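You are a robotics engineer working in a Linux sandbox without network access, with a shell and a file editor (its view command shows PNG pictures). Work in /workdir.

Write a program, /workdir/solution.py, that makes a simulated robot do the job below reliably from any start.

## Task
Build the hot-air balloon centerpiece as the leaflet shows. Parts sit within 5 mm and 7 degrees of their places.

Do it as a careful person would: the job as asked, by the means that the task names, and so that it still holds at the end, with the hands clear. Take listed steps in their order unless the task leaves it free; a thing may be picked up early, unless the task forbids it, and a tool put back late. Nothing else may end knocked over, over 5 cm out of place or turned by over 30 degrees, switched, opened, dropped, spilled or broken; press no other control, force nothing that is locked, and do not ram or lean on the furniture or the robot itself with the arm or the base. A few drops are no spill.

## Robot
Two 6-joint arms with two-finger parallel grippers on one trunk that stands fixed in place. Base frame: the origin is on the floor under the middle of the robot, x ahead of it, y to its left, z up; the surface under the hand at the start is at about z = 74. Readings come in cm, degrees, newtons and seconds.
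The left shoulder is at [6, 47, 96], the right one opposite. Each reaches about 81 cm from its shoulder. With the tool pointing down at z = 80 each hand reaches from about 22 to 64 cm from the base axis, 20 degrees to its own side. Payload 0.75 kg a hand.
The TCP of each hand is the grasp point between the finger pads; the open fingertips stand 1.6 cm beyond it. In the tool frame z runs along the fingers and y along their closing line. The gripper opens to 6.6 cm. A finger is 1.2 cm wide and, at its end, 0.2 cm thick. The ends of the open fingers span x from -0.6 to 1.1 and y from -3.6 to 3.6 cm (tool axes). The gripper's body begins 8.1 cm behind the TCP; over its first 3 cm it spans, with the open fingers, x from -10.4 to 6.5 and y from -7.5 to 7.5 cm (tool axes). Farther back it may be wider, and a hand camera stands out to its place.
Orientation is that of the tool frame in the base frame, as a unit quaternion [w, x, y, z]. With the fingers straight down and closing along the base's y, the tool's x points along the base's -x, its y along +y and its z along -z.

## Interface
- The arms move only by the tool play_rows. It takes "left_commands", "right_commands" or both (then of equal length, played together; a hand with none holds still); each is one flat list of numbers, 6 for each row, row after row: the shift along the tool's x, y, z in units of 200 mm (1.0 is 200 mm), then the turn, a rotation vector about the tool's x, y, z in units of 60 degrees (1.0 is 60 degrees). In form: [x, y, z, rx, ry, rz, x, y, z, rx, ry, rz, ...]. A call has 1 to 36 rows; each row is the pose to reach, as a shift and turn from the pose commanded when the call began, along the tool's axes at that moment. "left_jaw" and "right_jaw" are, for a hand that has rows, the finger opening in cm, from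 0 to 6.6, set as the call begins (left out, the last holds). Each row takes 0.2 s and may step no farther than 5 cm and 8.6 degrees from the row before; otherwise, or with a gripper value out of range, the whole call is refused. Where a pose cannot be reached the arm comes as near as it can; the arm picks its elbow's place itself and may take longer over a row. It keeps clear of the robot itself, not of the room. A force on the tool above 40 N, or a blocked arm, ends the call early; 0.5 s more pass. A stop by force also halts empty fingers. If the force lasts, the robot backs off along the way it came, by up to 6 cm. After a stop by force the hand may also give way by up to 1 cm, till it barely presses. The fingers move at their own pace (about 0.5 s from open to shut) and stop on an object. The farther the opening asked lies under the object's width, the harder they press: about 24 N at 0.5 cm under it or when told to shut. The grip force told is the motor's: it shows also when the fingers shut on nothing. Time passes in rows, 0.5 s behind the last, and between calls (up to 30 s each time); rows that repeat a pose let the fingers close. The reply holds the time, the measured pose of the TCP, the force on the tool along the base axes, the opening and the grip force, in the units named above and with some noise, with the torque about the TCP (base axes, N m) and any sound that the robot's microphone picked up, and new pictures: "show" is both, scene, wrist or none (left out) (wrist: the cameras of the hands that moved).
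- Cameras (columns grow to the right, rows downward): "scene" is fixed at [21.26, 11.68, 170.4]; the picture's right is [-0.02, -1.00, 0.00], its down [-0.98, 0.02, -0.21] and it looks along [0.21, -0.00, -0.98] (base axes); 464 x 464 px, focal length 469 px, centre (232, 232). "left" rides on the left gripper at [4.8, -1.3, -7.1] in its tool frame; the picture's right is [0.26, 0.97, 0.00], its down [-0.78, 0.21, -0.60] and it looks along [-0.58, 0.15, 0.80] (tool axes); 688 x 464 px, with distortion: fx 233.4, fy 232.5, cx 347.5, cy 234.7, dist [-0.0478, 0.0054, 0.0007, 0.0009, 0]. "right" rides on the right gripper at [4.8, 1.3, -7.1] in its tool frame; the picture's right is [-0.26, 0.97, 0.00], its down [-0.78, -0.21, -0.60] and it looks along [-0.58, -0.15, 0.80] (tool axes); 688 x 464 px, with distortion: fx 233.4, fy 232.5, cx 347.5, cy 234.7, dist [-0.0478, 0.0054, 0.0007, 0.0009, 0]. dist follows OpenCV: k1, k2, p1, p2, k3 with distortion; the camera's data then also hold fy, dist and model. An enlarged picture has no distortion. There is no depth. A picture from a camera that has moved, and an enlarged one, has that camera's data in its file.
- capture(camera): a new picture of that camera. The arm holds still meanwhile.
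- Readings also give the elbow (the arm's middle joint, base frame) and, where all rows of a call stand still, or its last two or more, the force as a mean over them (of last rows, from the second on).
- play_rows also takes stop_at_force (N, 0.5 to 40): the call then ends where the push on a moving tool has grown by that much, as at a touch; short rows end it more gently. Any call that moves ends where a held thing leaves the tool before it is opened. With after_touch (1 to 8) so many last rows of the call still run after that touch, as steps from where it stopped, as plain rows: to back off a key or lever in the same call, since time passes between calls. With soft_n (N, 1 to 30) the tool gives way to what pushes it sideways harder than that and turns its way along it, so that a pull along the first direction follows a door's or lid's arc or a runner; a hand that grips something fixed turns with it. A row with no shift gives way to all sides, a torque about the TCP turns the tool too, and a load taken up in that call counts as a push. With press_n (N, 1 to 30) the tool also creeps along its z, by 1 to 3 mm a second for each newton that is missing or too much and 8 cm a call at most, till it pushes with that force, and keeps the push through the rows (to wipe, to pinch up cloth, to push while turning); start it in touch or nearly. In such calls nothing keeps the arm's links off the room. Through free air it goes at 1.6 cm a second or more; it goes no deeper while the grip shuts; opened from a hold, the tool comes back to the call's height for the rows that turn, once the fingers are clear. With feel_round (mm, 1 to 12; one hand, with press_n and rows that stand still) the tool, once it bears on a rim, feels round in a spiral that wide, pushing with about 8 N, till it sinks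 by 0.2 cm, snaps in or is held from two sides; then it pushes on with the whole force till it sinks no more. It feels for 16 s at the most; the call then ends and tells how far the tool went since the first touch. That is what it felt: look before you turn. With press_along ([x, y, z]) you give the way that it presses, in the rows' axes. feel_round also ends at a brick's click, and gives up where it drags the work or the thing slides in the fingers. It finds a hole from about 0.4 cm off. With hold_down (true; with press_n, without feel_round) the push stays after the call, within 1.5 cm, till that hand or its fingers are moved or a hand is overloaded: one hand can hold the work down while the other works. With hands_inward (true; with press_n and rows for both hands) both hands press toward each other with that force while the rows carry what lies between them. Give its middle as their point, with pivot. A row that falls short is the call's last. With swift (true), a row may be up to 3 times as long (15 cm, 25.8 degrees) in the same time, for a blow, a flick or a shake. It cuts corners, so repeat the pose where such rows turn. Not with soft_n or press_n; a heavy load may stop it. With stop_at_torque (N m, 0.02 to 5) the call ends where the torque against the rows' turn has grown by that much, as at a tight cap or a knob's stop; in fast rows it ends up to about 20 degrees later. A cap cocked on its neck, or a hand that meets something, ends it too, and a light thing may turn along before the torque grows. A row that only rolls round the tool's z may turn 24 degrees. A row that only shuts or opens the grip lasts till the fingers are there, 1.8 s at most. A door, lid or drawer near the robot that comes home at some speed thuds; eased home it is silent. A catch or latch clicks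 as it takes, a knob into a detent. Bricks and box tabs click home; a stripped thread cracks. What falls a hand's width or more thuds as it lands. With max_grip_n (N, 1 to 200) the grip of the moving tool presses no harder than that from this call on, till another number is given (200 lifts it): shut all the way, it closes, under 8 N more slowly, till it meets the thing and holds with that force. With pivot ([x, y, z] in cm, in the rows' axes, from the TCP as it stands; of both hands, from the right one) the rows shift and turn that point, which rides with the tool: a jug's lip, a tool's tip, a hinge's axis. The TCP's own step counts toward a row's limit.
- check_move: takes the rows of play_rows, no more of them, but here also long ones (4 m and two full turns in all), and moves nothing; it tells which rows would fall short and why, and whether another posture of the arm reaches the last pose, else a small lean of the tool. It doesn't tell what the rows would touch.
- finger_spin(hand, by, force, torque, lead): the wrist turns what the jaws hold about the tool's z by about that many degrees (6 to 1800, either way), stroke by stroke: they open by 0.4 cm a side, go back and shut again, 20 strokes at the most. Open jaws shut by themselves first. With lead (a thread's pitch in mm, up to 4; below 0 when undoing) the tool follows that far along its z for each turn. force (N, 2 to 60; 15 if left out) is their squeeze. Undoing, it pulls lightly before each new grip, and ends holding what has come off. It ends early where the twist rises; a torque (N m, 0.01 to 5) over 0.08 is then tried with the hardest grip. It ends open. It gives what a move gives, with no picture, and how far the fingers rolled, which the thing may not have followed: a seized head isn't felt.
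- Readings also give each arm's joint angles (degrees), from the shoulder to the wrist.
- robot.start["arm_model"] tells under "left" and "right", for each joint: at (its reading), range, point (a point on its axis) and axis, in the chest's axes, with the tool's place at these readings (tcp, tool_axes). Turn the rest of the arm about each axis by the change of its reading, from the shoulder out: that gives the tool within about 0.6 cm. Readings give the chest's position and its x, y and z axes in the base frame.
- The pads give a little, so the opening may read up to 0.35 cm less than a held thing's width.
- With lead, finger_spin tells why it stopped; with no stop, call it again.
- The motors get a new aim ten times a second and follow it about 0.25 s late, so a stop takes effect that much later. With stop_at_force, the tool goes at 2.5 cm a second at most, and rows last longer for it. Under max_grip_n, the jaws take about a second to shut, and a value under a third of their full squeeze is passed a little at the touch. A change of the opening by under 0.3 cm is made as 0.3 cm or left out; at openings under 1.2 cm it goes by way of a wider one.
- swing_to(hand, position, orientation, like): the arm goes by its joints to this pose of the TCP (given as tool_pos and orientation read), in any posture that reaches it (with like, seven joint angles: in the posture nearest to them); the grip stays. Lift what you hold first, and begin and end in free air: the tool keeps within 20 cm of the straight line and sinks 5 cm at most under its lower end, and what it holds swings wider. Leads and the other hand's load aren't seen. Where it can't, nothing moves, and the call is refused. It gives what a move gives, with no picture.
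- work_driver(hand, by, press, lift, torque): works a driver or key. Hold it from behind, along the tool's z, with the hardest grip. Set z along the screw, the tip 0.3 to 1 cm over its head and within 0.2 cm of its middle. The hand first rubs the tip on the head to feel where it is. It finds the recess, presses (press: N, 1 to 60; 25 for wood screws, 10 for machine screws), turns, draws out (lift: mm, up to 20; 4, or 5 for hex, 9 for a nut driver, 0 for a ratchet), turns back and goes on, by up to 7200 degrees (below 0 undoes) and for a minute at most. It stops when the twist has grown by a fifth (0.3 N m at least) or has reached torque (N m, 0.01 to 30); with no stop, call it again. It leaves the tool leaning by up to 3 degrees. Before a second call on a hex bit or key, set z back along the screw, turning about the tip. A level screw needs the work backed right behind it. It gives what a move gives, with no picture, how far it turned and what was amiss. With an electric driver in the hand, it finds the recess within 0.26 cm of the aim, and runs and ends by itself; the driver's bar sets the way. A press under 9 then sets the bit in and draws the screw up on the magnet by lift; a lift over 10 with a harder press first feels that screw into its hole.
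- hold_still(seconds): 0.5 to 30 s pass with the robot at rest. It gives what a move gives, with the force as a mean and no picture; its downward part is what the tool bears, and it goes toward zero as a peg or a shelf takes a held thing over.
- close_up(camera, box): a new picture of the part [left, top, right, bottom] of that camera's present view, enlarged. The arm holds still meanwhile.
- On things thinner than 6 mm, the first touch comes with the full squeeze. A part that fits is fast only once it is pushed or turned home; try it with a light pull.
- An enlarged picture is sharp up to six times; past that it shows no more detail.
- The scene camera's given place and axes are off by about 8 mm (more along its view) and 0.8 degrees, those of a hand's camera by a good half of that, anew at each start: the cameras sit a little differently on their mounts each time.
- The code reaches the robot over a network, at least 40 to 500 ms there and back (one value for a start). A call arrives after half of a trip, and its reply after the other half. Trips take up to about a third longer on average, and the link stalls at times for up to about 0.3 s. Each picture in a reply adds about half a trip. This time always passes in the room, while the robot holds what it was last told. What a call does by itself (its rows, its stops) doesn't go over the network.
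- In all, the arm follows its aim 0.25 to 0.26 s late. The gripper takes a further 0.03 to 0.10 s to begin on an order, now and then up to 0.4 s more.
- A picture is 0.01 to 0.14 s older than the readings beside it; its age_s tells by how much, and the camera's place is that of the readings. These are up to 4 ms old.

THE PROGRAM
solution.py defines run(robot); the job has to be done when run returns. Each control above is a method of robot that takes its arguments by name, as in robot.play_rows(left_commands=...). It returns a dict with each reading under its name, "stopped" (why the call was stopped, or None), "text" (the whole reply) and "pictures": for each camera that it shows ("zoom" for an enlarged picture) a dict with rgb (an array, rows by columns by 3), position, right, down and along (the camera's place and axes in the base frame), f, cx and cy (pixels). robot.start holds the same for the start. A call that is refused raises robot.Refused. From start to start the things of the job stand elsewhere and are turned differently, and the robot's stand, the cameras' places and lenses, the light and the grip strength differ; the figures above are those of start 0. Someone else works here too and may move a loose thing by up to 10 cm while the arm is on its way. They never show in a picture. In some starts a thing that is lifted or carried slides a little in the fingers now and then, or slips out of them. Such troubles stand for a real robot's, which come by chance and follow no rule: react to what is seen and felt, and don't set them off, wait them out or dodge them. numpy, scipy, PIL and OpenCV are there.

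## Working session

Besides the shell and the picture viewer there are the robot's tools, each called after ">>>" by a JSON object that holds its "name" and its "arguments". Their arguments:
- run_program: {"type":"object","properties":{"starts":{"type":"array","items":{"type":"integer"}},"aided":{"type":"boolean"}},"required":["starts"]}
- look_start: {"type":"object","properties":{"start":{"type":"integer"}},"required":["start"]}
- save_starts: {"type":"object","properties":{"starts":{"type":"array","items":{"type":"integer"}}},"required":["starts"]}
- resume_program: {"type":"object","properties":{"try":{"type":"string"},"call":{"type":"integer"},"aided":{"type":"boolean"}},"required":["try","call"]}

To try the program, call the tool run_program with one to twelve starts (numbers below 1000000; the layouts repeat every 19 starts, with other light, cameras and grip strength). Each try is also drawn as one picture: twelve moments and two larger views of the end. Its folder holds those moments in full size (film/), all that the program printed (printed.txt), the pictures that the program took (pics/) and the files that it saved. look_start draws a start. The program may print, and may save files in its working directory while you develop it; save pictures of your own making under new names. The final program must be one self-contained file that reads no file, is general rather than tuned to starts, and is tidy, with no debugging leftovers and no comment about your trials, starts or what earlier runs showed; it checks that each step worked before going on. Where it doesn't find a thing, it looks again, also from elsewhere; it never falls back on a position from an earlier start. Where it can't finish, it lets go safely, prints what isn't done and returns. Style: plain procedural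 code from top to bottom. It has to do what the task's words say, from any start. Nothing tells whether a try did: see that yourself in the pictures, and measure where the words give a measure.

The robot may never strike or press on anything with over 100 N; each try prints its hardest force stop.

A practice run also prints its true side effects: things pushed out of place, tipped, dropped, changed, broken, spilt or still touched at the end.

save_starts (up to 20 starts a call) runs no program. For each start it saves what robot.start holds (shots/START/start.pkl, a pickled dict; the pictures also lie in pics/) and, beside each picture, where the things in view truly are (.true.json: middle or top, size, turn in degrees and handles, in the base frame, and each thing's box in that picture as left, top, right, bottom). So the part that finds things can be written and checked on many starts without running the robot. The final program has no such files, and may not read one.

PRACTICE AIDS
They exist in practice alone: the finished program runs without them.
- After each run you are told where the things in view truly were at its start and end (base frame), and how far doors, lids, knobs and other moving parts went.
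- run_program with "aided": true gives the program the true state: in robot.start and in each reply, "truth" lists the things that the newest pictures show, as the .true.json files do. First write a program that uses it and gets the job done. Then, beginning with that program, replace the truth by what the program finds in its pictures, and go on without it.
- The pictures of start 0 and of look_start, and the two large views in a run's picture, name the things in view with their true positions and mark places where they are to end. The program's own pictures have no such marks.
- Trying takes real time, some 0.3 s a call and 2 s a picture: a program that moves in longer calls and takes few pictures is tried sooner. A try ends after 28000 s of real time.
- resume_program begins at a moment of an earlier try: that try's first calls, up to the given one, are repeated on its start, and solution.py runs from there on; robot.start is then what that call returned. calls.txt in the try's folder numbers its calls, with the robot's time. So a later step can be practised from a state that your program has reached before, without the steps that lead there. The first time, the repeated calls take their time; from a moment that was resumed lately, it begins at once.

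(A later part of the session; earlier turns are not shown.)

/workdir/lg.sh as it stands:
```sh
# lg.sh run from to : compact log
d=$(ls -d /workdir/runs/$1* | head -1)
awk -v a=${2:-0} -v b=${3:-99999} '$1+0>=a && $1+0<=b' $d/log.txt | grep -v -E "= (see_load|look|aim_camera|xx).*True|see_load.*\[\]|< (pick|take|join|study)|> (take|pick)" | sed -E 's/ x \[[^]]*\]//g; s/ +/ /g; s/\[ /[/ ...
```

>>> {"name": "run_program", "arguments": {"starts": [29,30,31,32,33,34,35,36,37,38,39,43], "aided": true}}

```text
start 29: the program ran to its end; ended at 1056 s after 437 calls; force stops 0; side effects: none; picture: runs/029_start29/film.png
truly, at the start (base frame, cm): wooden balloon basket middle [46.8, 1.4, 76.0], turned -107.0 degrees; yellow mint cup middle [31.5, 16.5, 75.7], turned -106.0 degrees; wide blue straw middle [38.9, 26.6, 79.4], turned -90.0 degrees; wide blue straw middle [44.1, 26.6, 79.4], turned -90.0 degrees; wide blue straw middle [38.9, 21.4, 79.4], turned -90.0 degrees; wide blue straw middle [44.1, 21.4, 79.4], turned -90.0 degrees; white balloon collar middle [33.4, -19.7, 74.9], turned 65.0 degrees; striped paper balloon middle [48.0, -17.5, 81.3], turned -90.0 degrees; gold star topper middle [52.5, 19.8, 77.4], turned -90.0 degrees; small chalkboard middle [52.5, 13.2, 77.9], turned -90.0 degrees; leaflet middle [70.7, 9.4, 87.3], turned -107.0 degrees
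truly, at the end (base frame, cm): wooden balloon basket middle [33.4, 0.8, 76.0], turned -30.0 degrees; yellow mint cup middle [34.3, 2.5, 77.9], turned -113.0 degrees; wide blue straw middle [33.4, 6.2, 79.8], turned -98.0 degrees; wide blue straw middle [38.2, 3.4, 79.8], turned -98.0 degrees; wide blue straw middle [30.5, 1.4, 79.8], turned -117.0 degrees; wide blue straw middle [35.4, -1.5, 79.8], turned -116.0 degrees; white balloon collar middle [34.3, 2.3, 84.6], turned 60.0 degrees; striped paper balloon middle [34.3, 2.4, 90.9], turned -90.0 degrees; gold star topper middle [34.3, 2.4, 98.7], turned -30.0 degrees; small chalkboard middle [31.1, -3.2, 77.7], turned -30.0 degrees; pink cart wheel middle [29.5, -49.3, 79.1], turned -90.0 degrees; white cart upright middle [48.0, -50.0, 81.7], turned -90.0 degrees; pink cart wheel middle [29.5, -59.7, 79.1], turned -90.0 degrees; white cart upright middle [48.0, -59.0, 81.7], turned -90.0 degrees; white scalloped rail middle [35.5, -54.5, 76.5], turned -90.0 degrees; white scalloped rail middle [41.5, -54.5, 76.5], turned -90.0 degrees
The centerpiece is built.

start 30: the program ran to its end; ended at 1403 s after 552 calls; force stops 0; side effects: none; picture: runs/029_start30/film.png
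truly, at the start (base frame, cm): wooden balloon basket middle [49.0, -1.0, 76.0], turned 132.0 degrees; yellow mint cup middle [37.2, -9.0, 75.7], turned -101.0 degrees; wide blue straw middle [38.9, 26.6, 79.4], turned -90.0 degrees; wide blue straw middle [44.1, 26.6, 79.4], turned -90.0 degrees; wide blue straw middle [38.9, 21.4, 79.4], turned -90.0 degrees; wide blue straw middle [44.1, 21.4, 79.4], turned -90.0 degrees; white balloon collar middle [32.1, -18.8, 74.9], turned -134.0 degrees; striped paper balloon middle [48.0, -17.5, 81.3], turned -90.0 degrees; gold star topper middle [52.5, 19.8, 77.4], turned -90.0 degrees; small chalkboard middle [52.5, 13.2, 77.9], turned -90.0 degrees; leaflet middle [69.1, 1.5, 87.3], turned -85.0 degrees
truly, at the end (base frame, cm): wooden balloon basket middle [33.9, 0.7, 76.0], turned -31.0 degrees; wide blue straw middle [33.9, 6.1, 79.8], turned -102.0 degrees; wide blue straw middle [38.7, 3.3, 79.8], turned -97.0 degrees; wide blue straw middle [31.0, 1.3, 79.8], turned -114.0 degrees; wide blue straw middle [35.8, -1.6, 79.8], turned -115.0 degrees; white balloon collar middle [34.9, 2.3, 84.6], turned -31.0 degrees; striped paper balloon middle [34.9, 2.3, 90.9], turned -91.0 degrees; gold star topper middle [34.9, 2.3, 98.7], turned -31.0 degrees; small chalkboard middle [31.5, -3.3, 77.7], turned -31.0 degrees; pink cart wheel middle [29.5, -49.3, 79.1], turned -90.0 degrees; pink cart wheel middle [29.5, -59.7, 79.1], turned -90.0 degrees; white cart upright middle [48.0, -50.0, 81.7], turned -90.0 degrees; white cart upright middle [48.0, -59.0, 81.7], turned -90.0 degrees; white scalloped rail middle [35.5, -54.5, 76.5], turned -90.0 degrees; white scalloped rail middle [41.5, -54.5, 76.5], turned -90.0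 degrees; cart handle middle [27.5, -78.0, 76.1], turned 0.0 degrees
The centerpiece is built.

start 31: the program ran to its end; ended at 1222 s after 449 calls; force stops 0; side effects: none; picture: runs/029_start31/film.png
truly, at the start (base frame, cm): wooden balloon basket middle [47.6, 2.8, 76.0], turned 70.0 degrees; yellow mint cup middle [33.5, 0.3, 75.7], turned 133.0 degrees; wide blue straw middle [38.9, 26.6, 79.4], turned -90.0 degrees; wide blue straw middle [44.1, 26.6, 79.4], turned -90.0 degrees; wide blue straw middle [38.9, 21.4, 79.4], turned -90.0 degrees; wide blue straw middle [44.1, 21.4, 79.4], turned -90.0 degrees; white balloon collar middle [31.7, -17.7, 74.9], turned 168.0 degrees; striped paper balloon middle [48.0, -17.5, 81.3], turned -90.0 degrees; gold star topper middle [52.5, 19.8, 77.4], turned -90.0 degrees; small chalkboard middle [52.5, 13.2, 77.9], turned -90.0 degrees; leaflet middle [70.5, 9.4, 87.3], turned -76.0 degrees
truly, at the end (base frame, cm): wooden balloon basket middle [33.6, 0.9, 76.0], turned -31.0 degrees; yellow mint cup middle [34.4, 2.5, 77.9], turned 120.0 degrees; wide blue straw middle [33.6, 6.3, 79.8], turned -99.0 degrees; wide blue straw middle [38.4, 3.5, 79.8], turned -124.0 degrees; wide blue straw middle [30.7, 1.5, 79.8], turned -117.0 degrees; wide blue straw middle [35.5, -1.3, 79.8], turned -116.0 degrees; white balloon collar middle [34.5, 2.5, 84.6], turned 149.0 degrees; striped paper balloon middle [34.5, 2.5, 90.9], turned -91.0 degrees; gold star topper middle [34.5, 2.5, 98.7], turned -31.0 degrees; small chalkboard middle [31.2, -3.1, 77.7], turned -30.0 degrees; white cart upright middle [48.0, -50.0, 81.7], turned -90.0 degrees; pink cart wheel middle [29.5, -49.3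, 79.1], turned -90.0 degrees; white cart upright middle [48.0, -59.0, 81.7], turned -90.0 degrees; pink cart wheel middle [29.5, -59.7, 79.1], turned -90.0 degrees; white scalloped rail middle [35.5, -54.5, 76.5], turned -90.0 degrees; white scalloped rail middle [41.5, -54.5, 76.5], turned -90.0 degrees
The centerpiece is built.

start 32: the program ran to its end; ended at 1124 s after 444 calls; force stops 0; side effects: none; picture: runs/029_start32/film.png
truly, at the start (base frame, cm): wooden balloon basket middle [41.6, 7.7, 76.0], turned -11.0 degrees; yellow mint cup middle [52.3, -2.6, 75.7], turned -98.0 degrees; wide blue straw middle [38.9, 26.6, 79.4], turned -90.0 degrees; wide blue straw middle [44.1, 26.6, 79.4], turned -90.0 degrees; wide blue straw middle [38.9, 21.4, 79.4], turned -90.0 degrees; wide blue straw middle [44.1, 21.4, 79.4], turned -90.0 degrees; white balloon collar middle [35.9, -25.2, 74.9], turned -92.0 degrees; striped paper balloon middle [48.0, -17.5, 81.3], turned -90.0 degrees; gold star topper middle [52.5, 19.8, 77.4], turned -90.0 degrees; small chalkboard middle [52.5, 13.2, 77.9], turned -90.0 degrees; leaflet middle [74.1, 0.4, 87.3], turned -86.0 degrees
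truly, at the end (base frame, cm): wooden balloon basket middle [33.3, 0.1, 76.0], turned -30.0 degrees; yellow mint cup middle [34.2, 1.6, 77.9], turned -82.0 degrees; wide blue straw middle [33.2, 5.5, 79.8], turned -135.0 degrees; wide blue straw middle [38.1, 2.7, 79.8], turned -122.0 degrees; wide blue straw middle [30.4, 0.6, 79.8], turned -95.0 degrees; wide blue straw middle [35.3, -2.2, 79.8], turned -97.0 degrees; white balloon collar middle [34.3, 1.7, 84.6], turned -120.0 degrees; striped paper balloon middle [34.2, 1.7, 90.9], turned -90.0 degrees; gold star topper middle [34.3, 1.7, 98.7], turned -31.0 degrees; small chalkboard middle [31.0, -4.0, 77.7], turned -30.0 degrees; white cart upright middle [48.0, -50.0, 81.7], turned -90.0 degrees; pink cart wheel middle [29.5, -49.3, 79.1], turned -90.0 degrees; white cart upright middle [48.0, -59.0, 81.7], turned -90.0 degrees; pink cart wheel middle [29.5, -59.7, 79.1], turned -90.0 degrees; white scalloped rail middle [35.5, -54.5, 76.5], turned -90.0 degrees; white scalloped rail middle [41.5, -54.5, 76.5], turned -90.0 degrees
The centerpiece is built.

start 33: the program ran to its end; ended at 1161 s after 439 calls; force stops 0; side effects: none; picture: runs/029_start33/film.png
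truly, at the start (base frame, cm): wooden balloon basket middle [32.9, 2.3, 76.0], turned -140.0 degrees; yellow mint cup middle [32.4, 16.2, 75.7], turned 165.0 degrees; wide blue straw middle [38.9, 26.6, 79.4], turned -90.0 degrees; wide blue straw middle [44.1, 26.6, 79.4], turned -90.0 degrees; wide blue straw middle [38.9, 21.4, 79.4], turned -90.0 degrees; wide blue straw middle [44.1, 21.4, 79.4], turned -90.0 degrees; white balloon collar middle [33.9, -20.9, 74.9], turned 95.0 degrees; striped paper balloon middle [48.0, -17.5, 81.3], turned -90.0 degrees; gold star topper middle [52.5, 19.8, 77.4], turned -90.0 degrees; small chalkboard middle [52.5, 13.2, 77.9], turned -90.0 degrees; leaflet middle [66.5, 2.4, 87.3], turned -84.0 degrees
truly, at the end (base frame, cm): wooden balloon basket middle [33.2, 0.3, 76.0], turned -30.0 degrees; wide blue straw middle [33.2, 5.7, 79.8], turned -96.0 degrees; wide blue straw middle [38.0, 2.9, 79.8], turned -125.0 degrees; wide blue straw middle [30.3, 0.9, 79.8], turned -116.0 degrees; wide blue straw middle [35.2, -2.0, 79.8], turned -96.0 degrees; white balloon collar middle [34.2, 1.9, 84.6], turned 150.0 degrees; striped paper balloon middle [34.2, 1.9, 90.9], turned -91.0 degrees; gold star topper middle [34.2, 2.0, 98.7], turned -30.0 degrees; small chalkboard middle [30.9, -3.7, 77.7], turned -30.0 degrees; pink cart wheel middle [29.5, -49.3, 79.1], turned -90.0 degrees; white cart upright middle [48.0, -50.0, 81.7], turned -90.0 degrees; pink cart wheel middle [29.5, -59.7, 79.1], turned -90.0 degrees; white cart upright middle [48.0, -59.0, 81.7], turned -90.0 degrees; white scalloped rail middle [35.5, -54.5, 76.5], turned -90.0 degrees; white scalloped rail middle [41.5, -54.5, 76.5], turned -90.0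 degrees; cart handle middle [27.5, -78.0, 76.1], turned 0.0 degrees
The centerpiece is built.

start 34: the program ran to its end; ended at 1033 s after 443 calls; force stops 0; side effects: none; picture: runs/029_start34/film.png
truly, at the start (base frame, cm): wooden balloon basket middle [42.4, 2.6, 76.0], turned 9.0 degrees; yellow mint cup middle [58.0, 28.0, 75.7], turned -167.0 degrees; wide blue straw middle [38.9, 26.6, 79.4], turned -90.0 degrees; wide blue straw middle [44.1, 26.6, 79.4], turned -90.0 degrees; wide blue straw middle [38.9, 21.4, 79.4], turned -90.0 degrees; wide blue straw middle [44.1, 21.4, 79.4], turned -90.0 degrees; white balloon collar middle [35.5, -26.1, 74.9], turned 8.0 degrees; striped paper balloon middle [48.0, -17.5, 81.3], turned -90.0 degrees; gold star topper middle [52.5, 19.8, 77.4], turned -90.0 degrees; small chalkboard middle [52.5, 13.2, 77.9], turned -90.0 degrees; leaflet middle [68.9, -4.9, 87.3], turned -91.0 degrees
truly, at the end (base frame, cm): wooden balloon basket middle [33.9, 0.8, 76.0], turned -29.0 degrees; yellow mint cup middle [34.8, 2.4, 77.9], turned 159.0 degrees; wide blue straw middle [33.7, 6.3, 79.8], turned -95.0 degrees; wide blue straw middle [38.6, 3.5, 79.8], turned -124.0 degrees; wide blue straw middle [31.0, 1.4, 79.8], turned -116.0 degrees; wide blue straw middle [35.9, -1.4, 79.8], turned -112.0 degrees; white balloon collar middle [34.8, 2.4, 84.6], turned 61.0 degrees; striped paper balloon middle [34.9, 2.5, 90.9], turned -90.0 degrees; gold star topper middle [34.9, 2.5, 98.7], turned -28.0 degrees; small chalkboard middle [31.6, -3.2, 77.7], turned -30.0 degrees; pink cart wheel middle [29.5, -49.3, 79.1], turned -90.0 degrees; white cart upright middle [48.0, -50.0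, 81.7], turned -90.0 degrees; pink cart wheel middle [29.5, -59.7, 79.1], turned -90.0 degrees; white cart upright middle [48.0, -59.0, 81.7], turned -90.0 degrees; white scalloped rail middle [35.5, -54.5, 76.5], turned -90.0 degrees; white scalloped rail middle [41.5, -54.5, 76.5], turned -90.0 degrees
The centerpiece is built.

start 35: the program ran to its end; ended at 1109 s after 447 calls; force stops 0; side effects: none; picture: runs/029_start35/film.png
truly, at the start (base frame, cm): wooden balloon basket middle [35.6, -2.0, 76.0], turned -51.0 degrees; yellow mint cup middle [49.4, 4.0, 75.7], turned -139.0 degrees; wide blue straw middle [38.9, 26.6, 79.4], turned -90.0 degrees; wide blue straw middle [44.1, 26.6, 79.4], turned -90.0 degrees; wide blue straw middle [38.9, 21.4, 79.4], turned -90.0 degrees; wide blue straw middle [44.1, 21.4, 79.4], turned -90.0 degrees; white balloon collar middle [36.4, -21.1, 74.9], turned -167.0 degrees; striped paper balloon middle [48.0, -17.5, 81.3], turned -90.0 degrees; gold star topper middle [52.5, 19.8, 77.4], turned -90.0 degrees; small chalkboard middle [52.5, 13.2, 77.9], turned -90.0 degrees
truly, at the end (base frame, cm): wooden balloon basket middle [33.7, 0.0, 76.0], turned -30.0 degrees; yellow mint cup middle [34.7, 1.6, 77.9], turned -147.0 degrees; wide blue straw middle [33.6, 5.4, 79.8], turned -124.0 degrees; wide blue straw middle [38.5, 2.6, 79.8], turned -124.0 degrees; wide blue straw middle [30.8, 0.6, 79.8], turned -95.0 degrees; wide blue straw middle [35.7, -2.2, 79.8], turned -95.0 degrees; white balloon collar middle [34.7, 1.6, 84.6], turned 150.0 degrees; striped paper balloon middle [34.7, 1.6, 90.9], turned -90.0 degrees; gold star topper middle [34.7, 1.6, 98.7], turned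 -30.0 degrees; small chalkboard middle [31.4, -4.0, 77.7], turned -30.0 degrees; pink cart wheel middle [29.5, -49.3, 79.1], turned -90.0 degrees; white cart upright middle [48.0, -50.0, 81.7], turned -90.0 degrees; pink cart wheel middle [29.5, -59.7, 79.1], turned -90.0 degrees; white cart upright middle [48.0, -59.0, 81.7], turned -90.0 degrees; white scalloped rail middle [35.5, -54.5, 76.5], turned -90.0 degrees; white scalloped rail middle [41.5, -54.5, 76.5], turned -90.0 degrees
The centerpiece is built.

start 36: the program ran to its end; ended at 1092 s after 449 calls; force stops 0; side effects: none; picture: runs/029_start36/film.png
truly, at the start (base frame, cm): wooden balloon basket middle [50.3, 4.2, 76.0], turned -45.0 degrees; yellow mint cup middle [48.5, 16.0, 75.7], turned 67.0 degrees; wide blue straw middle [43.9, 31.6, 79.4], turned -90.0 degrees; wide blue straw middle [49.1, 31.6, 79.4], turned -90.0 degrees; wide blue straw middle [43.9, 26.4, 79.4], turned -90.0 degrees; wide blue straw middle [49.1, 26.4, 79.4], turned -90.0 degrees; white balloon collar middle [33.3, -0.5, 74.9], turned 16.0 degrees; striped paper balloon middle [53.0, -12.5, 81.3], turned -90.0 degrees; gold star topper middle [57.5, 24.8, 77.4], turned -90.0 degrees; small chalkboard middle [57.5, 18.2, 77.9], turned -90.0 degrees
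truly, at the end (base frame, cm): wooden balloon basket middle [34.0, 0.4, 76.0], turned -33.0 degrees; wide blue straw middle [34.2, 5.8, 79.8], turned -131.0 degrees; wide blue straw middle [38.9, 2.8, 79.8], turned -125.0 degrees; wide blue straw middle [31.2, 1.1, 79.8], turned -118.0 degrees; wide blue straw middle [35.9, -2.0, 79.8], turned -152.0 degrees; white balloon collar middle [35.0, 1.9, 84.6], turned 57.0 degrees; striped paper balloon middle [35.0, 1.9, 90.9], turned -93.0 degrees; gold star topper middle [35.0, 1.9, 98.7], turned -34.0 degrees; small chalkboard middle [31.5, -3.5, 77.7], turned -33.0 degrees; pink cart wheel middle [34.5, -54.7, 79.1], turned -90.0 degrees; pink cart wheel middle [34.5, -44.3, 79.1], turned -90.0 degrees; white scalloped rail middle [40.5, -49.5, 76.5], turned -90.0 degrees; white cart upright middle [53.0, -54.0, 81.7], turned -90.0 degrees; white scalloped rail middle [46.5, -49.5, 76.5], turned -90.0 degrees; white cart upright middle [53.0, -45.0, 81.7], turned -90.0 degrees; cart handle middle [32.5, -73.0, 76.1], turned 0.0 degrees
The centerpiece is built.

start 37: the program ran to its end; ended at 1158 s after 465 calls; force stops 0; side effects: none; picture: runs/029_start37/film.png
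truly, at the start (base frame, cm): wooden balloon basket middle [51.7, 3.4, 76.0], turned 111.0 degrees; yellow mint cup middle [44.7, 16.6, 75.7], turned -17.0 degrees; wide blue straw middle [43.9, 31.6, 79.4], turned -90.0 degrees; wide blue straw middle [49.1, 31.6, 79.4], turned -90.0 degrees; wide blue straw middle [43.9, 26.4, 79.4], turned -90.0 degrees; wide blue straw middle [49.1, 26.4, 79.4], turned -90.0 degrees; white balloon collar middle [34.8, -11.9, 74.9], turned 150.0 degrees; striped paper balloon middle [53.0, -12.5, 81.3], turned -90.0 degrees; gold star topper middle [57.5, 24.8, 77.4], turned -90.0 degrees; small chalkboard middle [57.5, 18.2, 77.9], turned -90.0 degrees; pink cart wheel middle [34.5, -44.3, 79.1], turned -90.0 degrees
truly, at the end (base frame, cm): wooden balloon basket middle [33.7, 1.9, 76.0], turned -30.0 degrees; yellow mint cup middle [34.6, 3.5, 77.9], turned -55.0 degrees; wide blue straw middle [33.5, 7.4, 79.8], turned -143.0 degrees; wide blue straw middle [38.4, 4.6, 79.8], turned -124.0 degrees; wide blue straw middle [30.7, 2.5, 79.8], turned -115.0 degrees; wide blue straw middle [35.6, -0.3, 79.8], turned -115.0 degrees; white balloon collar middle [34.6, 3.5, 84.6], turned 61.0 degrees; striped paper balloon middle [34.6, 3.5, 90.9], turned -89.0 degrees; gold star topper middle [34.7, 3.5, 98.7], turned -29.0 degrees; small chalkboard middle [31.4, -2.1, 77.7], turned -28.0 degrees; pink cart wheel middle [34.5, -54.7, 79.1], turned -90.0 degrees; pink cart wheel middle [34.5, -44.3, 79.1], turned -90.0 degrees; white scalloped rail middle [40.5, -49.5, 76.5], turned -90.0 degrees; white cart upright middle [53.0, -54.0, 81.7], turned -90.0 degrees; white cart upright middle [53.0, -45.0, 81.7], turned -90.0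 degrees; white scalloped rail middle [46.5, -49.5, 76.5], turned -90.0 degrees
The centerpiece is built.

start 38: the program ran to its end; ended at 1075 s after 447 calls; force stops 0; side effects: none; picture: runs/029_start38/film.png
truly, at the start (base frame, cm): wooden balloon basket middle [34.8, 10.7, 76.0], turned 6.0 degrees; yellow mint cup middle [33.8, 30.9, 75.7], turned 61.0 degrees; wide blue straw middle [43.9, 31.6, 79.4], turned -90.0 degrees; wide blue straw middle [49.1, 31.6, 79.4], turned -90.0 degrees; wide blue straw middle [43.9, 26.4, 79.4], turned -90.0 degrees; wide blue straw middle [49.1, 26.4, 79.4], turned -90.0 degrees; white balloon collar middle [48.8, 0.2, 74.9], turned 168.0 degrees; striped paper balloon middle [53.0, -12.5, 81.3], turned -90.0 degrees; gold star topper middle [57.5, 24.8, 77.4], turned -90.0 degrees; small chalkboard middle [57.5, 18.2, 77.9], turned -90.0 degrees; leaflet middle [74.8, 11.1, 87.3], turned -78.0 degrees
truly, at the end (base frame, cm): wooden balloon basket middle [32.8, -0.4, 76.0], turned -31.0 degrees; yellow mint cup middle [33.7, 1.3, 77.9], turned 46.0 degrees; wide blue straw middle [32.8, 5.0, 79.8], turned -126.0 degrees; wide blue straw middle [37.6, 2.2, 79.8], turned -126.0 degrees; white balloon collar middle [33.7, 1.2, 84.6], turned 149.0 degrees; striped paper balloon middle [33.7, 1.2, 90.9], turned -91.0 degrees; gold star topper middle [33.8, 1.2, 98.7], turned -31.0 degrees; small chalkboard middle [30.4, -4.4, 77.7], turned -31.0 degrees; pink cart wheel middle [34.5, -54.7, 79.1], turned -90.0 degrees; pink cart wheel middle [34.5, -44.3, 79.1], turned -90.0 degrees; white scalloped rail middle [40.5, -49.5, 76.5], turned -90.0 degrees; white cart upright middle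 [53.0, -54.0, 81.7], turned -90.0 degrees; white scalloped rail middle [46.5, -49.5, 76.5], turned -90.0 degrees; white cart upright middle [53.0, -45.0, 81.7], turned -90.0 degrees; cart handle middle [32.5, -73.0, 76.1], turned 0.0 degrees
The centerpiece is built.

start 39: the program ran to its end; ended at 1212 s after 461 calls; force stops 0; side effects: none; picture: runs/029_start39/film.png
truly, at the start (base frame, cm): wooden balloon basket middle [51.8, -1.3, 76.0], turned 145.0 degrees; yellow mint cup middle [37.8, -8.0, 75.7], turned -119.0 degrees; wide blue straw middle [38.9, 26.6, 79.4], turned -90.0 degrees; wide blue straw middle [44.1, 26.6, 79.4], turned -90.0 degrees; wide blue straw middle [38.9, 21.4, 79.4], turned -90.0 degrees; wide blue straw middle [44.1, 21.4, 79.4], turned -90.0 degrees; white balloon collar middle [30.7, 12.3, 74.9], turned 131.0 degrees; striped paper balloon middle [48.0, -17.5, 81.3], turned -90.0 degrees; gold star topper middle [52.5, 19.8, 77.4], turned -90.0 degrees; small chalkboard middle [52.5, 13.2, 77.9], turned -90.0 degrees; leaflet middle [71.0, -0.3, 87.3], turned -91.0 degrees
truly, at the end (base frame, cm): wooden balloon basket middle [33.3, -0.2, 76.0], turned -31.0 degrees; yellow mint cup middle [34.3, 1.3, 77.9], turned -150.0 degrees; wide blue straw middle [33.3, 5.2, 79.8], turned -125.0 degrees; wide blue straw middle [38.1, 2.3, 79.8], turned -126.0 degrees; wide blue straw middle [30.4, 0.4, 79.8], turned -96.0 degrees; wide blue straw middle [35.2, -2.5, 79.8], turned -97.0 degrees; white balloon collar middle [34.3, 1.4, 84.6], turned 59.0 degrees; striped paper balloon middle [34.3, 1.4, 90.9], turned -90.0 degrees; gold star topper middle [34.3, 1.3, 98.7], turned -30.0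 degrees; small chalkboard middle [30.9, -4.2, 77.7], turned -30.0 degrees; white cart upright middle [48.0, -50.0, 81.7], turned -90.0 degrees; pink cart wheel middle [29.5, -49.3, 79.1], turned -90.0 degrees; white cart upright middle [48.0, -59.0, 81.7], turned -90.0 degrees; pink cart wheel middle [29.5, -59.7, 79.1], turned -90.0 degrees; white scalloped rail middle [35.5, -54.5, 76.5], turned -90.0 degrees; white scalloped rail middle [41.5, -54.5, 76.5], turned -90.0 degrees
The centerpiece is built.

start 43: the program ran to its end; ended at 1142 s after 487 calls; force stops 0; side effects: none; picture: runs/029_start43/film.png
truly, at the start (base frame, cm): wooden balloon basket middle [35.8, 3.2, 76.0], turned -99.0 degrees; yellow mint cup middle [58.8, 18.6, 75.7], turned 1.0 degrees; wide blue straw middle [38.9, 26.6, 79.4], turned -90.0 degrees; wide blue straw middle [44.1, 26.6, 79.4], turned -90.0 degrees; wide blue straw middle [38.9, 21.4, 79.4], turned -90.0 degrees; wide blue straw middle [44.1, 21.4, 79.4], turned -90.0 degrees; white balloon collar middle [35.2, -24.0, 74.9], turned -129.0 degrees; striped paper balloon middle [48.0, -17.5, 81.3], turned -90.0 degrees; gold star topper middle [52.5, 19.8, 77.4], turned -90.0 degrees; small chalkboard middle [52.5, 13.2, 77.9], turned -90.0 degrees
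truly, at the end (base frame, cm): wooden balloon basket middle [33.4, -0.4, 76.0], turned -30.0 degrees; yellow mint cup middle [34.2, 1.1, 77.9], turned -31.0 degrees; wide blue straw middle [33.3, 5.0, 79.8], turned -124.0 degrees; wide blue straw middle [38.1, 2.2, 79.8], turned -125.0 degrees; wide blue straw middle [30.5, 0.1, 79.8], turned -97.0 degrees; wide blue straw middle [35.3, -2.7, 79.8], turned -96.0 degrees; striped paper balloon middle [34.2, 1.2, 90.9], turned -90.0 degrees; gold star topper middle [34.2, 1.2, 98.7], turned -30.0 degrees; small chalkboard middle [31.0, -4.5, 77.7], turned -30.0 degrees; pink cart wheel middle [29.5, -49.3, 79.1], turned -90.0 degrees; white cart upright middle [48.0, -50.0, 81.7], turned -90.0 degrees; pink cart wheel middle [29.5, -59.7, 79.1], turned -90.0 degrees; white cart upright middle [48.0, -59.0, 81.7], turned -90.0 degrees; white scalloped rail middle [35.5, -54.5, 76.5], turned -90.0 degrees; white scalloped rail middle [41.5, -54.5, 76.5], turned -90.0 degrees; cart handle middle [27.5, -78.0, 76.1], turned 0.0 degrees
The centerpiece is built.
```

```bash
cd /workdir; python3 sm.py 029 700; ls runs | tail -14
```

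```text
029_start29 | prep: down@54 locate@60 | s2: travelF@209
029_start30 | prep: pickF@45 locate@45 pickF@52 locate@52 pickF@60 locate@60 pickF@68 locate@68 pickF@75 locate@75 down@92 locate@98 down@118 locate@124 | board: enterF@188 enterF@206 enterF@218 enterF@238
029_start31 | prep: down@51 locate@57 down@73 locate@79 | s2: travelF@242 travelF@242 travelF@242
029_start32 | prep: down@54 locate@60 | board: enterF@125 | s2: travelF@235 travelF@235
029_start33 | prep: down@53 locate@59 | board: slide[-0.02, 0.06, 0.44, -0.14, 0.24, 0.42]@112 enterF@123 | s2: travelF@228 travelF@228
029_start34 | prep: down@58 locate@64 | board: slide[-0.06, 0.09, 0.37, -0.29, -0.53, 0.11]@119
029_start35 | prep: down@57 locate@63 | s1: enterF@201
029_start36 | prep: down@54 locate@60 down@76 locate@82
029_start37 | prep: down@54 locate@60 | s4: enterF@322
029_start38 | prep: down@51 locate@57 | board: travelF@106
029_start39 | prep: down@52 locate@58 down@74 locate@80 down@98 locate@104 | s2: travelF@264
029_start43 | prep: down@53 locate@59 | s1: enterF@194 | s3: enterF@288 | collar: enterF@386
028_start20
028_start4
029_start29
029_start30
029_start31
029_start32
029_start33
029_start34
029_start35
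029_start36
029_start37
029_start38
029_start39
029_start43
```

View /workdir/runs/029_start38/film.png

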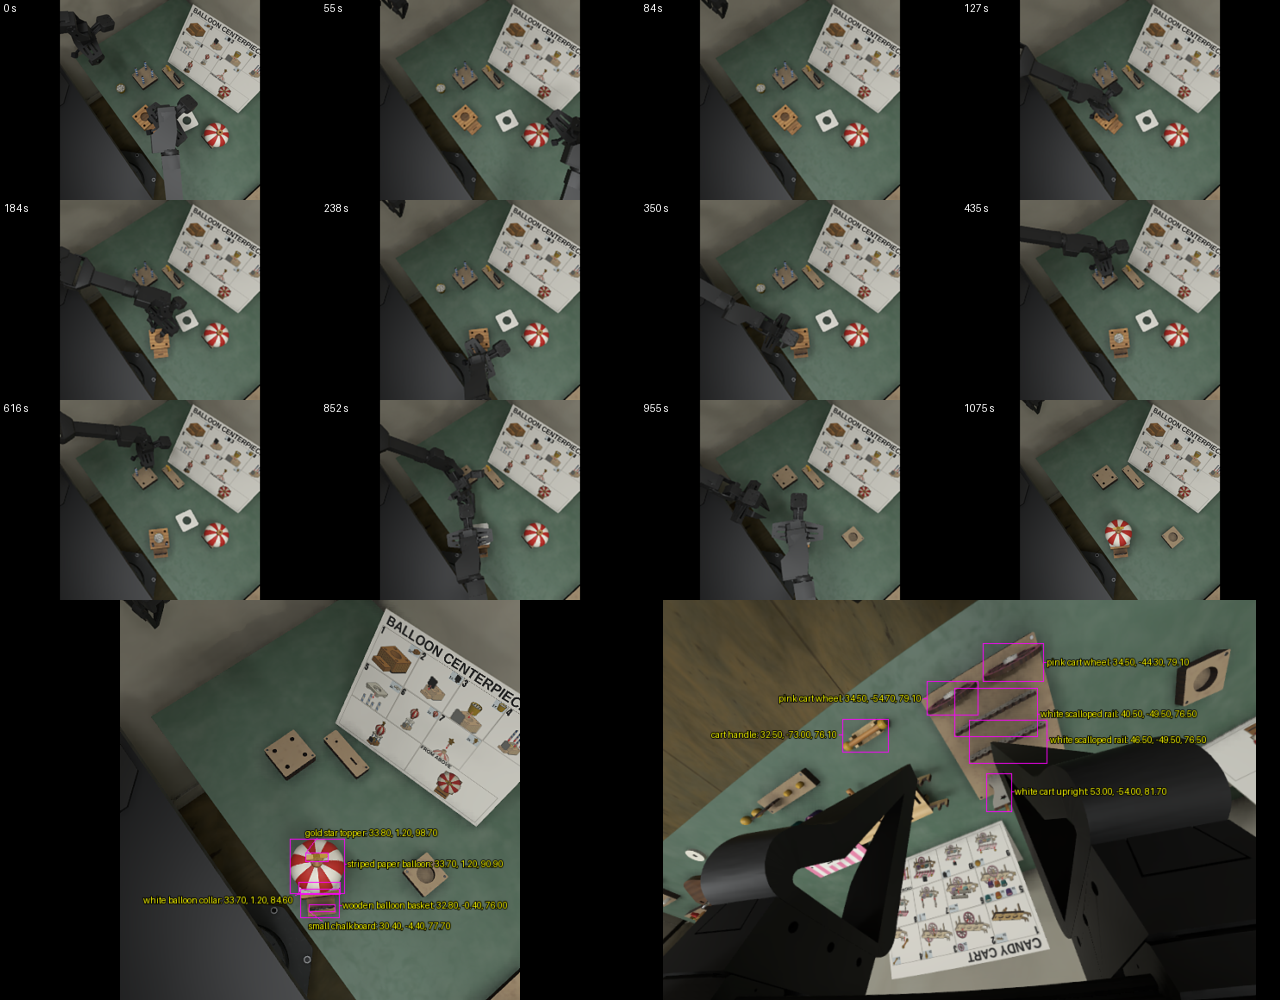

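```bash
cd /workdir; sh lg.sh 029_start30 40 100 210 | grep -v -E "park|travel.*(53\.[0-9]* 10|52\.[0-9]* 10)" | head -90
```

```text
40 fit [21] basket 0.90 1.00 err [-0.03 0.31 -0.03] yaw -0.5 tilt 0.3/0
41 fit [22] cup 0.98 1.00 err [-0.34 0.47 0.] tilt 0.1/0
42 fit [23] collar 1.00 1.00 err [-0.29 0.59 -0.02] yaw -1.0 tilt 0.2/0
43 = plan_carry basket ('left', '<[0.03 3.07 4.28] y180 t168>', 2.05, '<[47.3 -1.42 74.] y134 t0>', '<[34.5 2. 74.] y-30 t0>') [0.4s]
44 = travel left [53.5 58.92 40.46 -3.6 66.8 9.15] -> True at [44.67 -2.69 81.59] F [-5.0, 6.6, -0.4] gap 4.0 
45 fit [25] basket 0.09 0.84 err [-0.24 1.06 0.01] yaw 1.0 tilt 0.0/0
45 fit [25] basket 0.95 0.83 err [-0.35 -0.64 -0.11] yaw -0.1 tilt 0.5/0
45 = approach left basket [<[0.03 3.07 4.28] y180 t168> 2.05 4.00] -> False 
45 > locate basket
47 = travel right [51. 59.99 28.61 -14.49 87.91 -28.22] -> True at [47.14 -2.89 87.55] F [-5.9, -7.5, -1.5] gap 6.59 
48 fit [26] basket 0.04 0.99 err [-0.3 -0.5 -0.1] yaw -0.1 tilt 0.5/0
48 fit [26] basket 0.99 0.97 err [-0.41 0.81 -0.01] yaw 1.7 tilt 0.4/0
48 < locate -> None 
50 = plan_carry basket ('left', '<[0.03 -3.07 4.28] y180 t168>', 2.05, '<[47.24 -1.47 74.] y134 t0>', '<[34.5 2. 74.] y-30 t0>') [0.4s]
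51 = travel left [47.37 57.46 43.35 -1.88 65.38 2.57] -> True at [49.07 1.49 82.01] F [-2.6, 2.9, -0.1] gap 4.0 
52 fit [28] basket 0.07 0.82 err [-0.41 0.73 -0.01] yaw -0.1 tilt 0.3/0
52 fit [28] basket 0.99 0.77 err [-0.28 -0.66 -0.08] tilt 0.4/0
52 = approach left basket [<[0.03 -3.07 4.28] y180 t168> 2.05 4.00] -> False 
52 > locate basket
54 = travel right [50.95 60.25 28.08 -14.49 88.18 -28.25] -> True at [47.29 -3.01 86.85] F [-1.0, -1.3, -0.2] gap 6.59 
55 fit [29] basket 0.03 0.99 err [-0.16 -0.77 -0.07] yaw -0.9 tilt 0.4/0
55 fit [29] basket 0.98 0.97 err [-0.41 0.83 -0.01] yaw 1.7 tilt 0.4/0
55 < locate -> None 
57 = plan_carry basket ('left', '<[0.62 3.07 4.15] y0 t168>', 2.05, '<[47.24 -1.46 74.] y134 t0>', '<[34.5 2. 74.] y-30 t0>') [0.4s]
59 = travel left [53.47 56.98 44.48 -3.25 64.79 -170.91] -> True at [44.17 -2.5 81.7] F [-0.6, 0.1, 0.5] gap 4.0 
60 fit [31] basket 0.05 0.84 err [-0.28 0.4 -0.04] yaw 0.6 tilt 0.4/0
60 fit [31] basket 0.99 0.92 err [-0.38 -0.77 -0.11] yaw -0.1 tilt 0.5/0
60 = approach left basket [<[0.62 3.07 4.15] y0 t168> 2.05 4.00] -> False 
60 > locate basket
63 = travel right [50.94 59.32 29.92 -14.49 87.28 -28.1] -> True at [47.33 -3.19 87.2] F [-2.6, -3.0, -0.8] gap 6.59 
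64 fit [32] basket 0.06 0.99 err [-0.38 -0.99 -0.13] yaw -0.7 tilt 0.5/0
64 fit [32] basket 0.99 0.97 err [-0.4 0.81 -0.01] yaw 1.8 tilt 0.3/0
64 < locate -> None 
66 = plan_carry basket ('left', '<[0.03 3.07 4.28] y180 t168>', 2.05, '<[47.25 -1.48 74.] y134 t0>', '<[34.5 2. 74.] y-30 t0>') [0.4s]
67 = travel left [53.41 58.89 40.49 -3.23 66.76 9.] -> True at [44.36 -2.7 81.74] F [-5.3, 8.7, -0.7] gap 4.0 
68 fit [34] basket 0.09 0.82 err [-0.19 1.01 -0.] yaw -0.0 tilt 0.3/0
68 fit [34] basket 0.97 0.83 err [-0.34 -0.66 -0.09] yaw -0.1 tilt 0.6/0
68 = approach left basket [<[0.03 3.07 4.28] y180 t168> 2.05 4.00] -> False 
68 > locate basket
70 = travel right [50.99 59.97 28.6 -14.49 87.94 -28.22] -> True at [47.42 -3.03 87.04] F [5.1, 6.2, 0.9] gap 6.59 
71 fit [35] basket 0.05 0.99 err [-0.37 -0.92 -0.1] yaw -1.2 tilt 0.6/0
71 fit [35] basket 1.00 0.97 err [-0.41 0.81 -0.02] yaw 1.7 tilt 0.4/0
71 < locate -> None 
73 = plan_carry basket ('left', '<[0.03 -3.07 4.28] y180 t168>', 2.05, '<[47.24 -1.47 74.] y134 t0>', '<[34.5 2. 74.] y-30 t0>') [0.4s]
74 = travel left [47.35 57.5 43.28 -1.82 65.42 2.56] -> True at [48.94 1.27 82.05] F [-4.3, 3.9, 1.1] gap 4.0 
75 fit [37] basket 0.09 0.81 err [-0.42 0.74 -0.] yaw -0.1 tilt 0.4/0
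75 fit [37] basket 1.00 0.78 err [-0.29 -0.65 -0.11] yaw -0.0 tilt 0.4/0
75 = approach left basket [<[0.03 -3.07 4.28] y180 t168> 2.05 4.00] -> False 
75 > locate basket
77 = travel right [50.95 60.28 28.07 -14.49 88.16 -28.25] -> True at [47.23 -2.83 86.53] F [7.0, 8.8, -0.7] gap 6.59 
78 fit [38] basket 0.01 0.99 err [-0.1 -0.67 -0.1] yaw -0.7 tilt 0.4/0
78 fit [38] basket 0.99 0.97 err [-0.41 0.8 -0.03] yaw 1.7 tilt 0.4/0
78 < locate -> None 
80 = plan_carry basket ('right', '<[3.07 0.03 4.28] y-90 t168>', 2.05, '<[47.24 -1.48 73.98] y134 t0>', '<[34.5 2. 74.] y-90 t0>') [0.3s]
81 = travel right [52.65 53.64 50.87 -6.49 63.02 9.95] -> True at [44.19 0.47 83.1] F [-2.4, -4.2, 0.9] gap 4.0 
82 fit [40] basket 0.89 0.85 err [-0.39 0.97 -0.] yaw 1.7 tilt 0.4/0
85 = settle right <[44.78 0.51 80.85] y47 t168> True at [44.51 0.21 80.48] F [-4.1, -4.9, -0.4] gap 4.0 
89 = settle right <[45.15 0.88 78.31] y47 t168> True at [45.26 0.76 78.44] F [-3.4, -4.1, 1.2] gap 4.0 
90 fit [41] basket 0.89 0.77 err [-0.42 0.96 -0.01] yaw 1.8 tilt 0.4/0
90 = approach right basket [<[3.07 0.03 4.28] y-90 t168> 2.05 4.00] -> True 
91 = set_jaw right 0 30 -> None at [45.24 0.81 78.44] F [-0.5, -1.9, 3.4] gap 2.11 
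92 along <[45.24 0.81 82.44] y48 t168> miss [-0.36 -0.55 -2.33 -1.86 1.35 0.14] at [44.88 0.26 80.11] F [4.6, 5.9, -6.5] gap 2.11 
92 > set_down right <[34.5 2. 74.] y-90 t0>
93 = travel right [56.3 53.7 54.23 5.09 77.74 -125.46] -> True at [34.54 -1.18 79.74] F [-0.7, -0.6, -3.6] gap 2.11 
94 fit [42] basket 0.74 0.68 err [-0.65 0.49 0.06] yaw 1.4 tilt 1.2/1
95 along <[34.5 -1.1 78.16] y-177 t170> miss [0.46 0.23 0.32 0.84 -0.83 -0.05] at [34.96 -0.87 78.48] F [0.7, -1.0, 0.0] gap 2.11 
97 = set_jaw right 4.00 -> None at [35.01 -0.81 78.53] F [-4.5, -6.1, -0.2] gap 4.0 
98 = let_go right -> None at [35.61 -0.84 82.69] F [0.2, 1.1, -1.7] gap 4.0 
98 < set_down -> None 
98 > locate basket
100 = travel right [57.13 38.9 68.82 5.69 68.62 28.47] -> True at [33.35 -1.43 86.9] F [1.4, 1.3, -0.8] gap 4.0 
```

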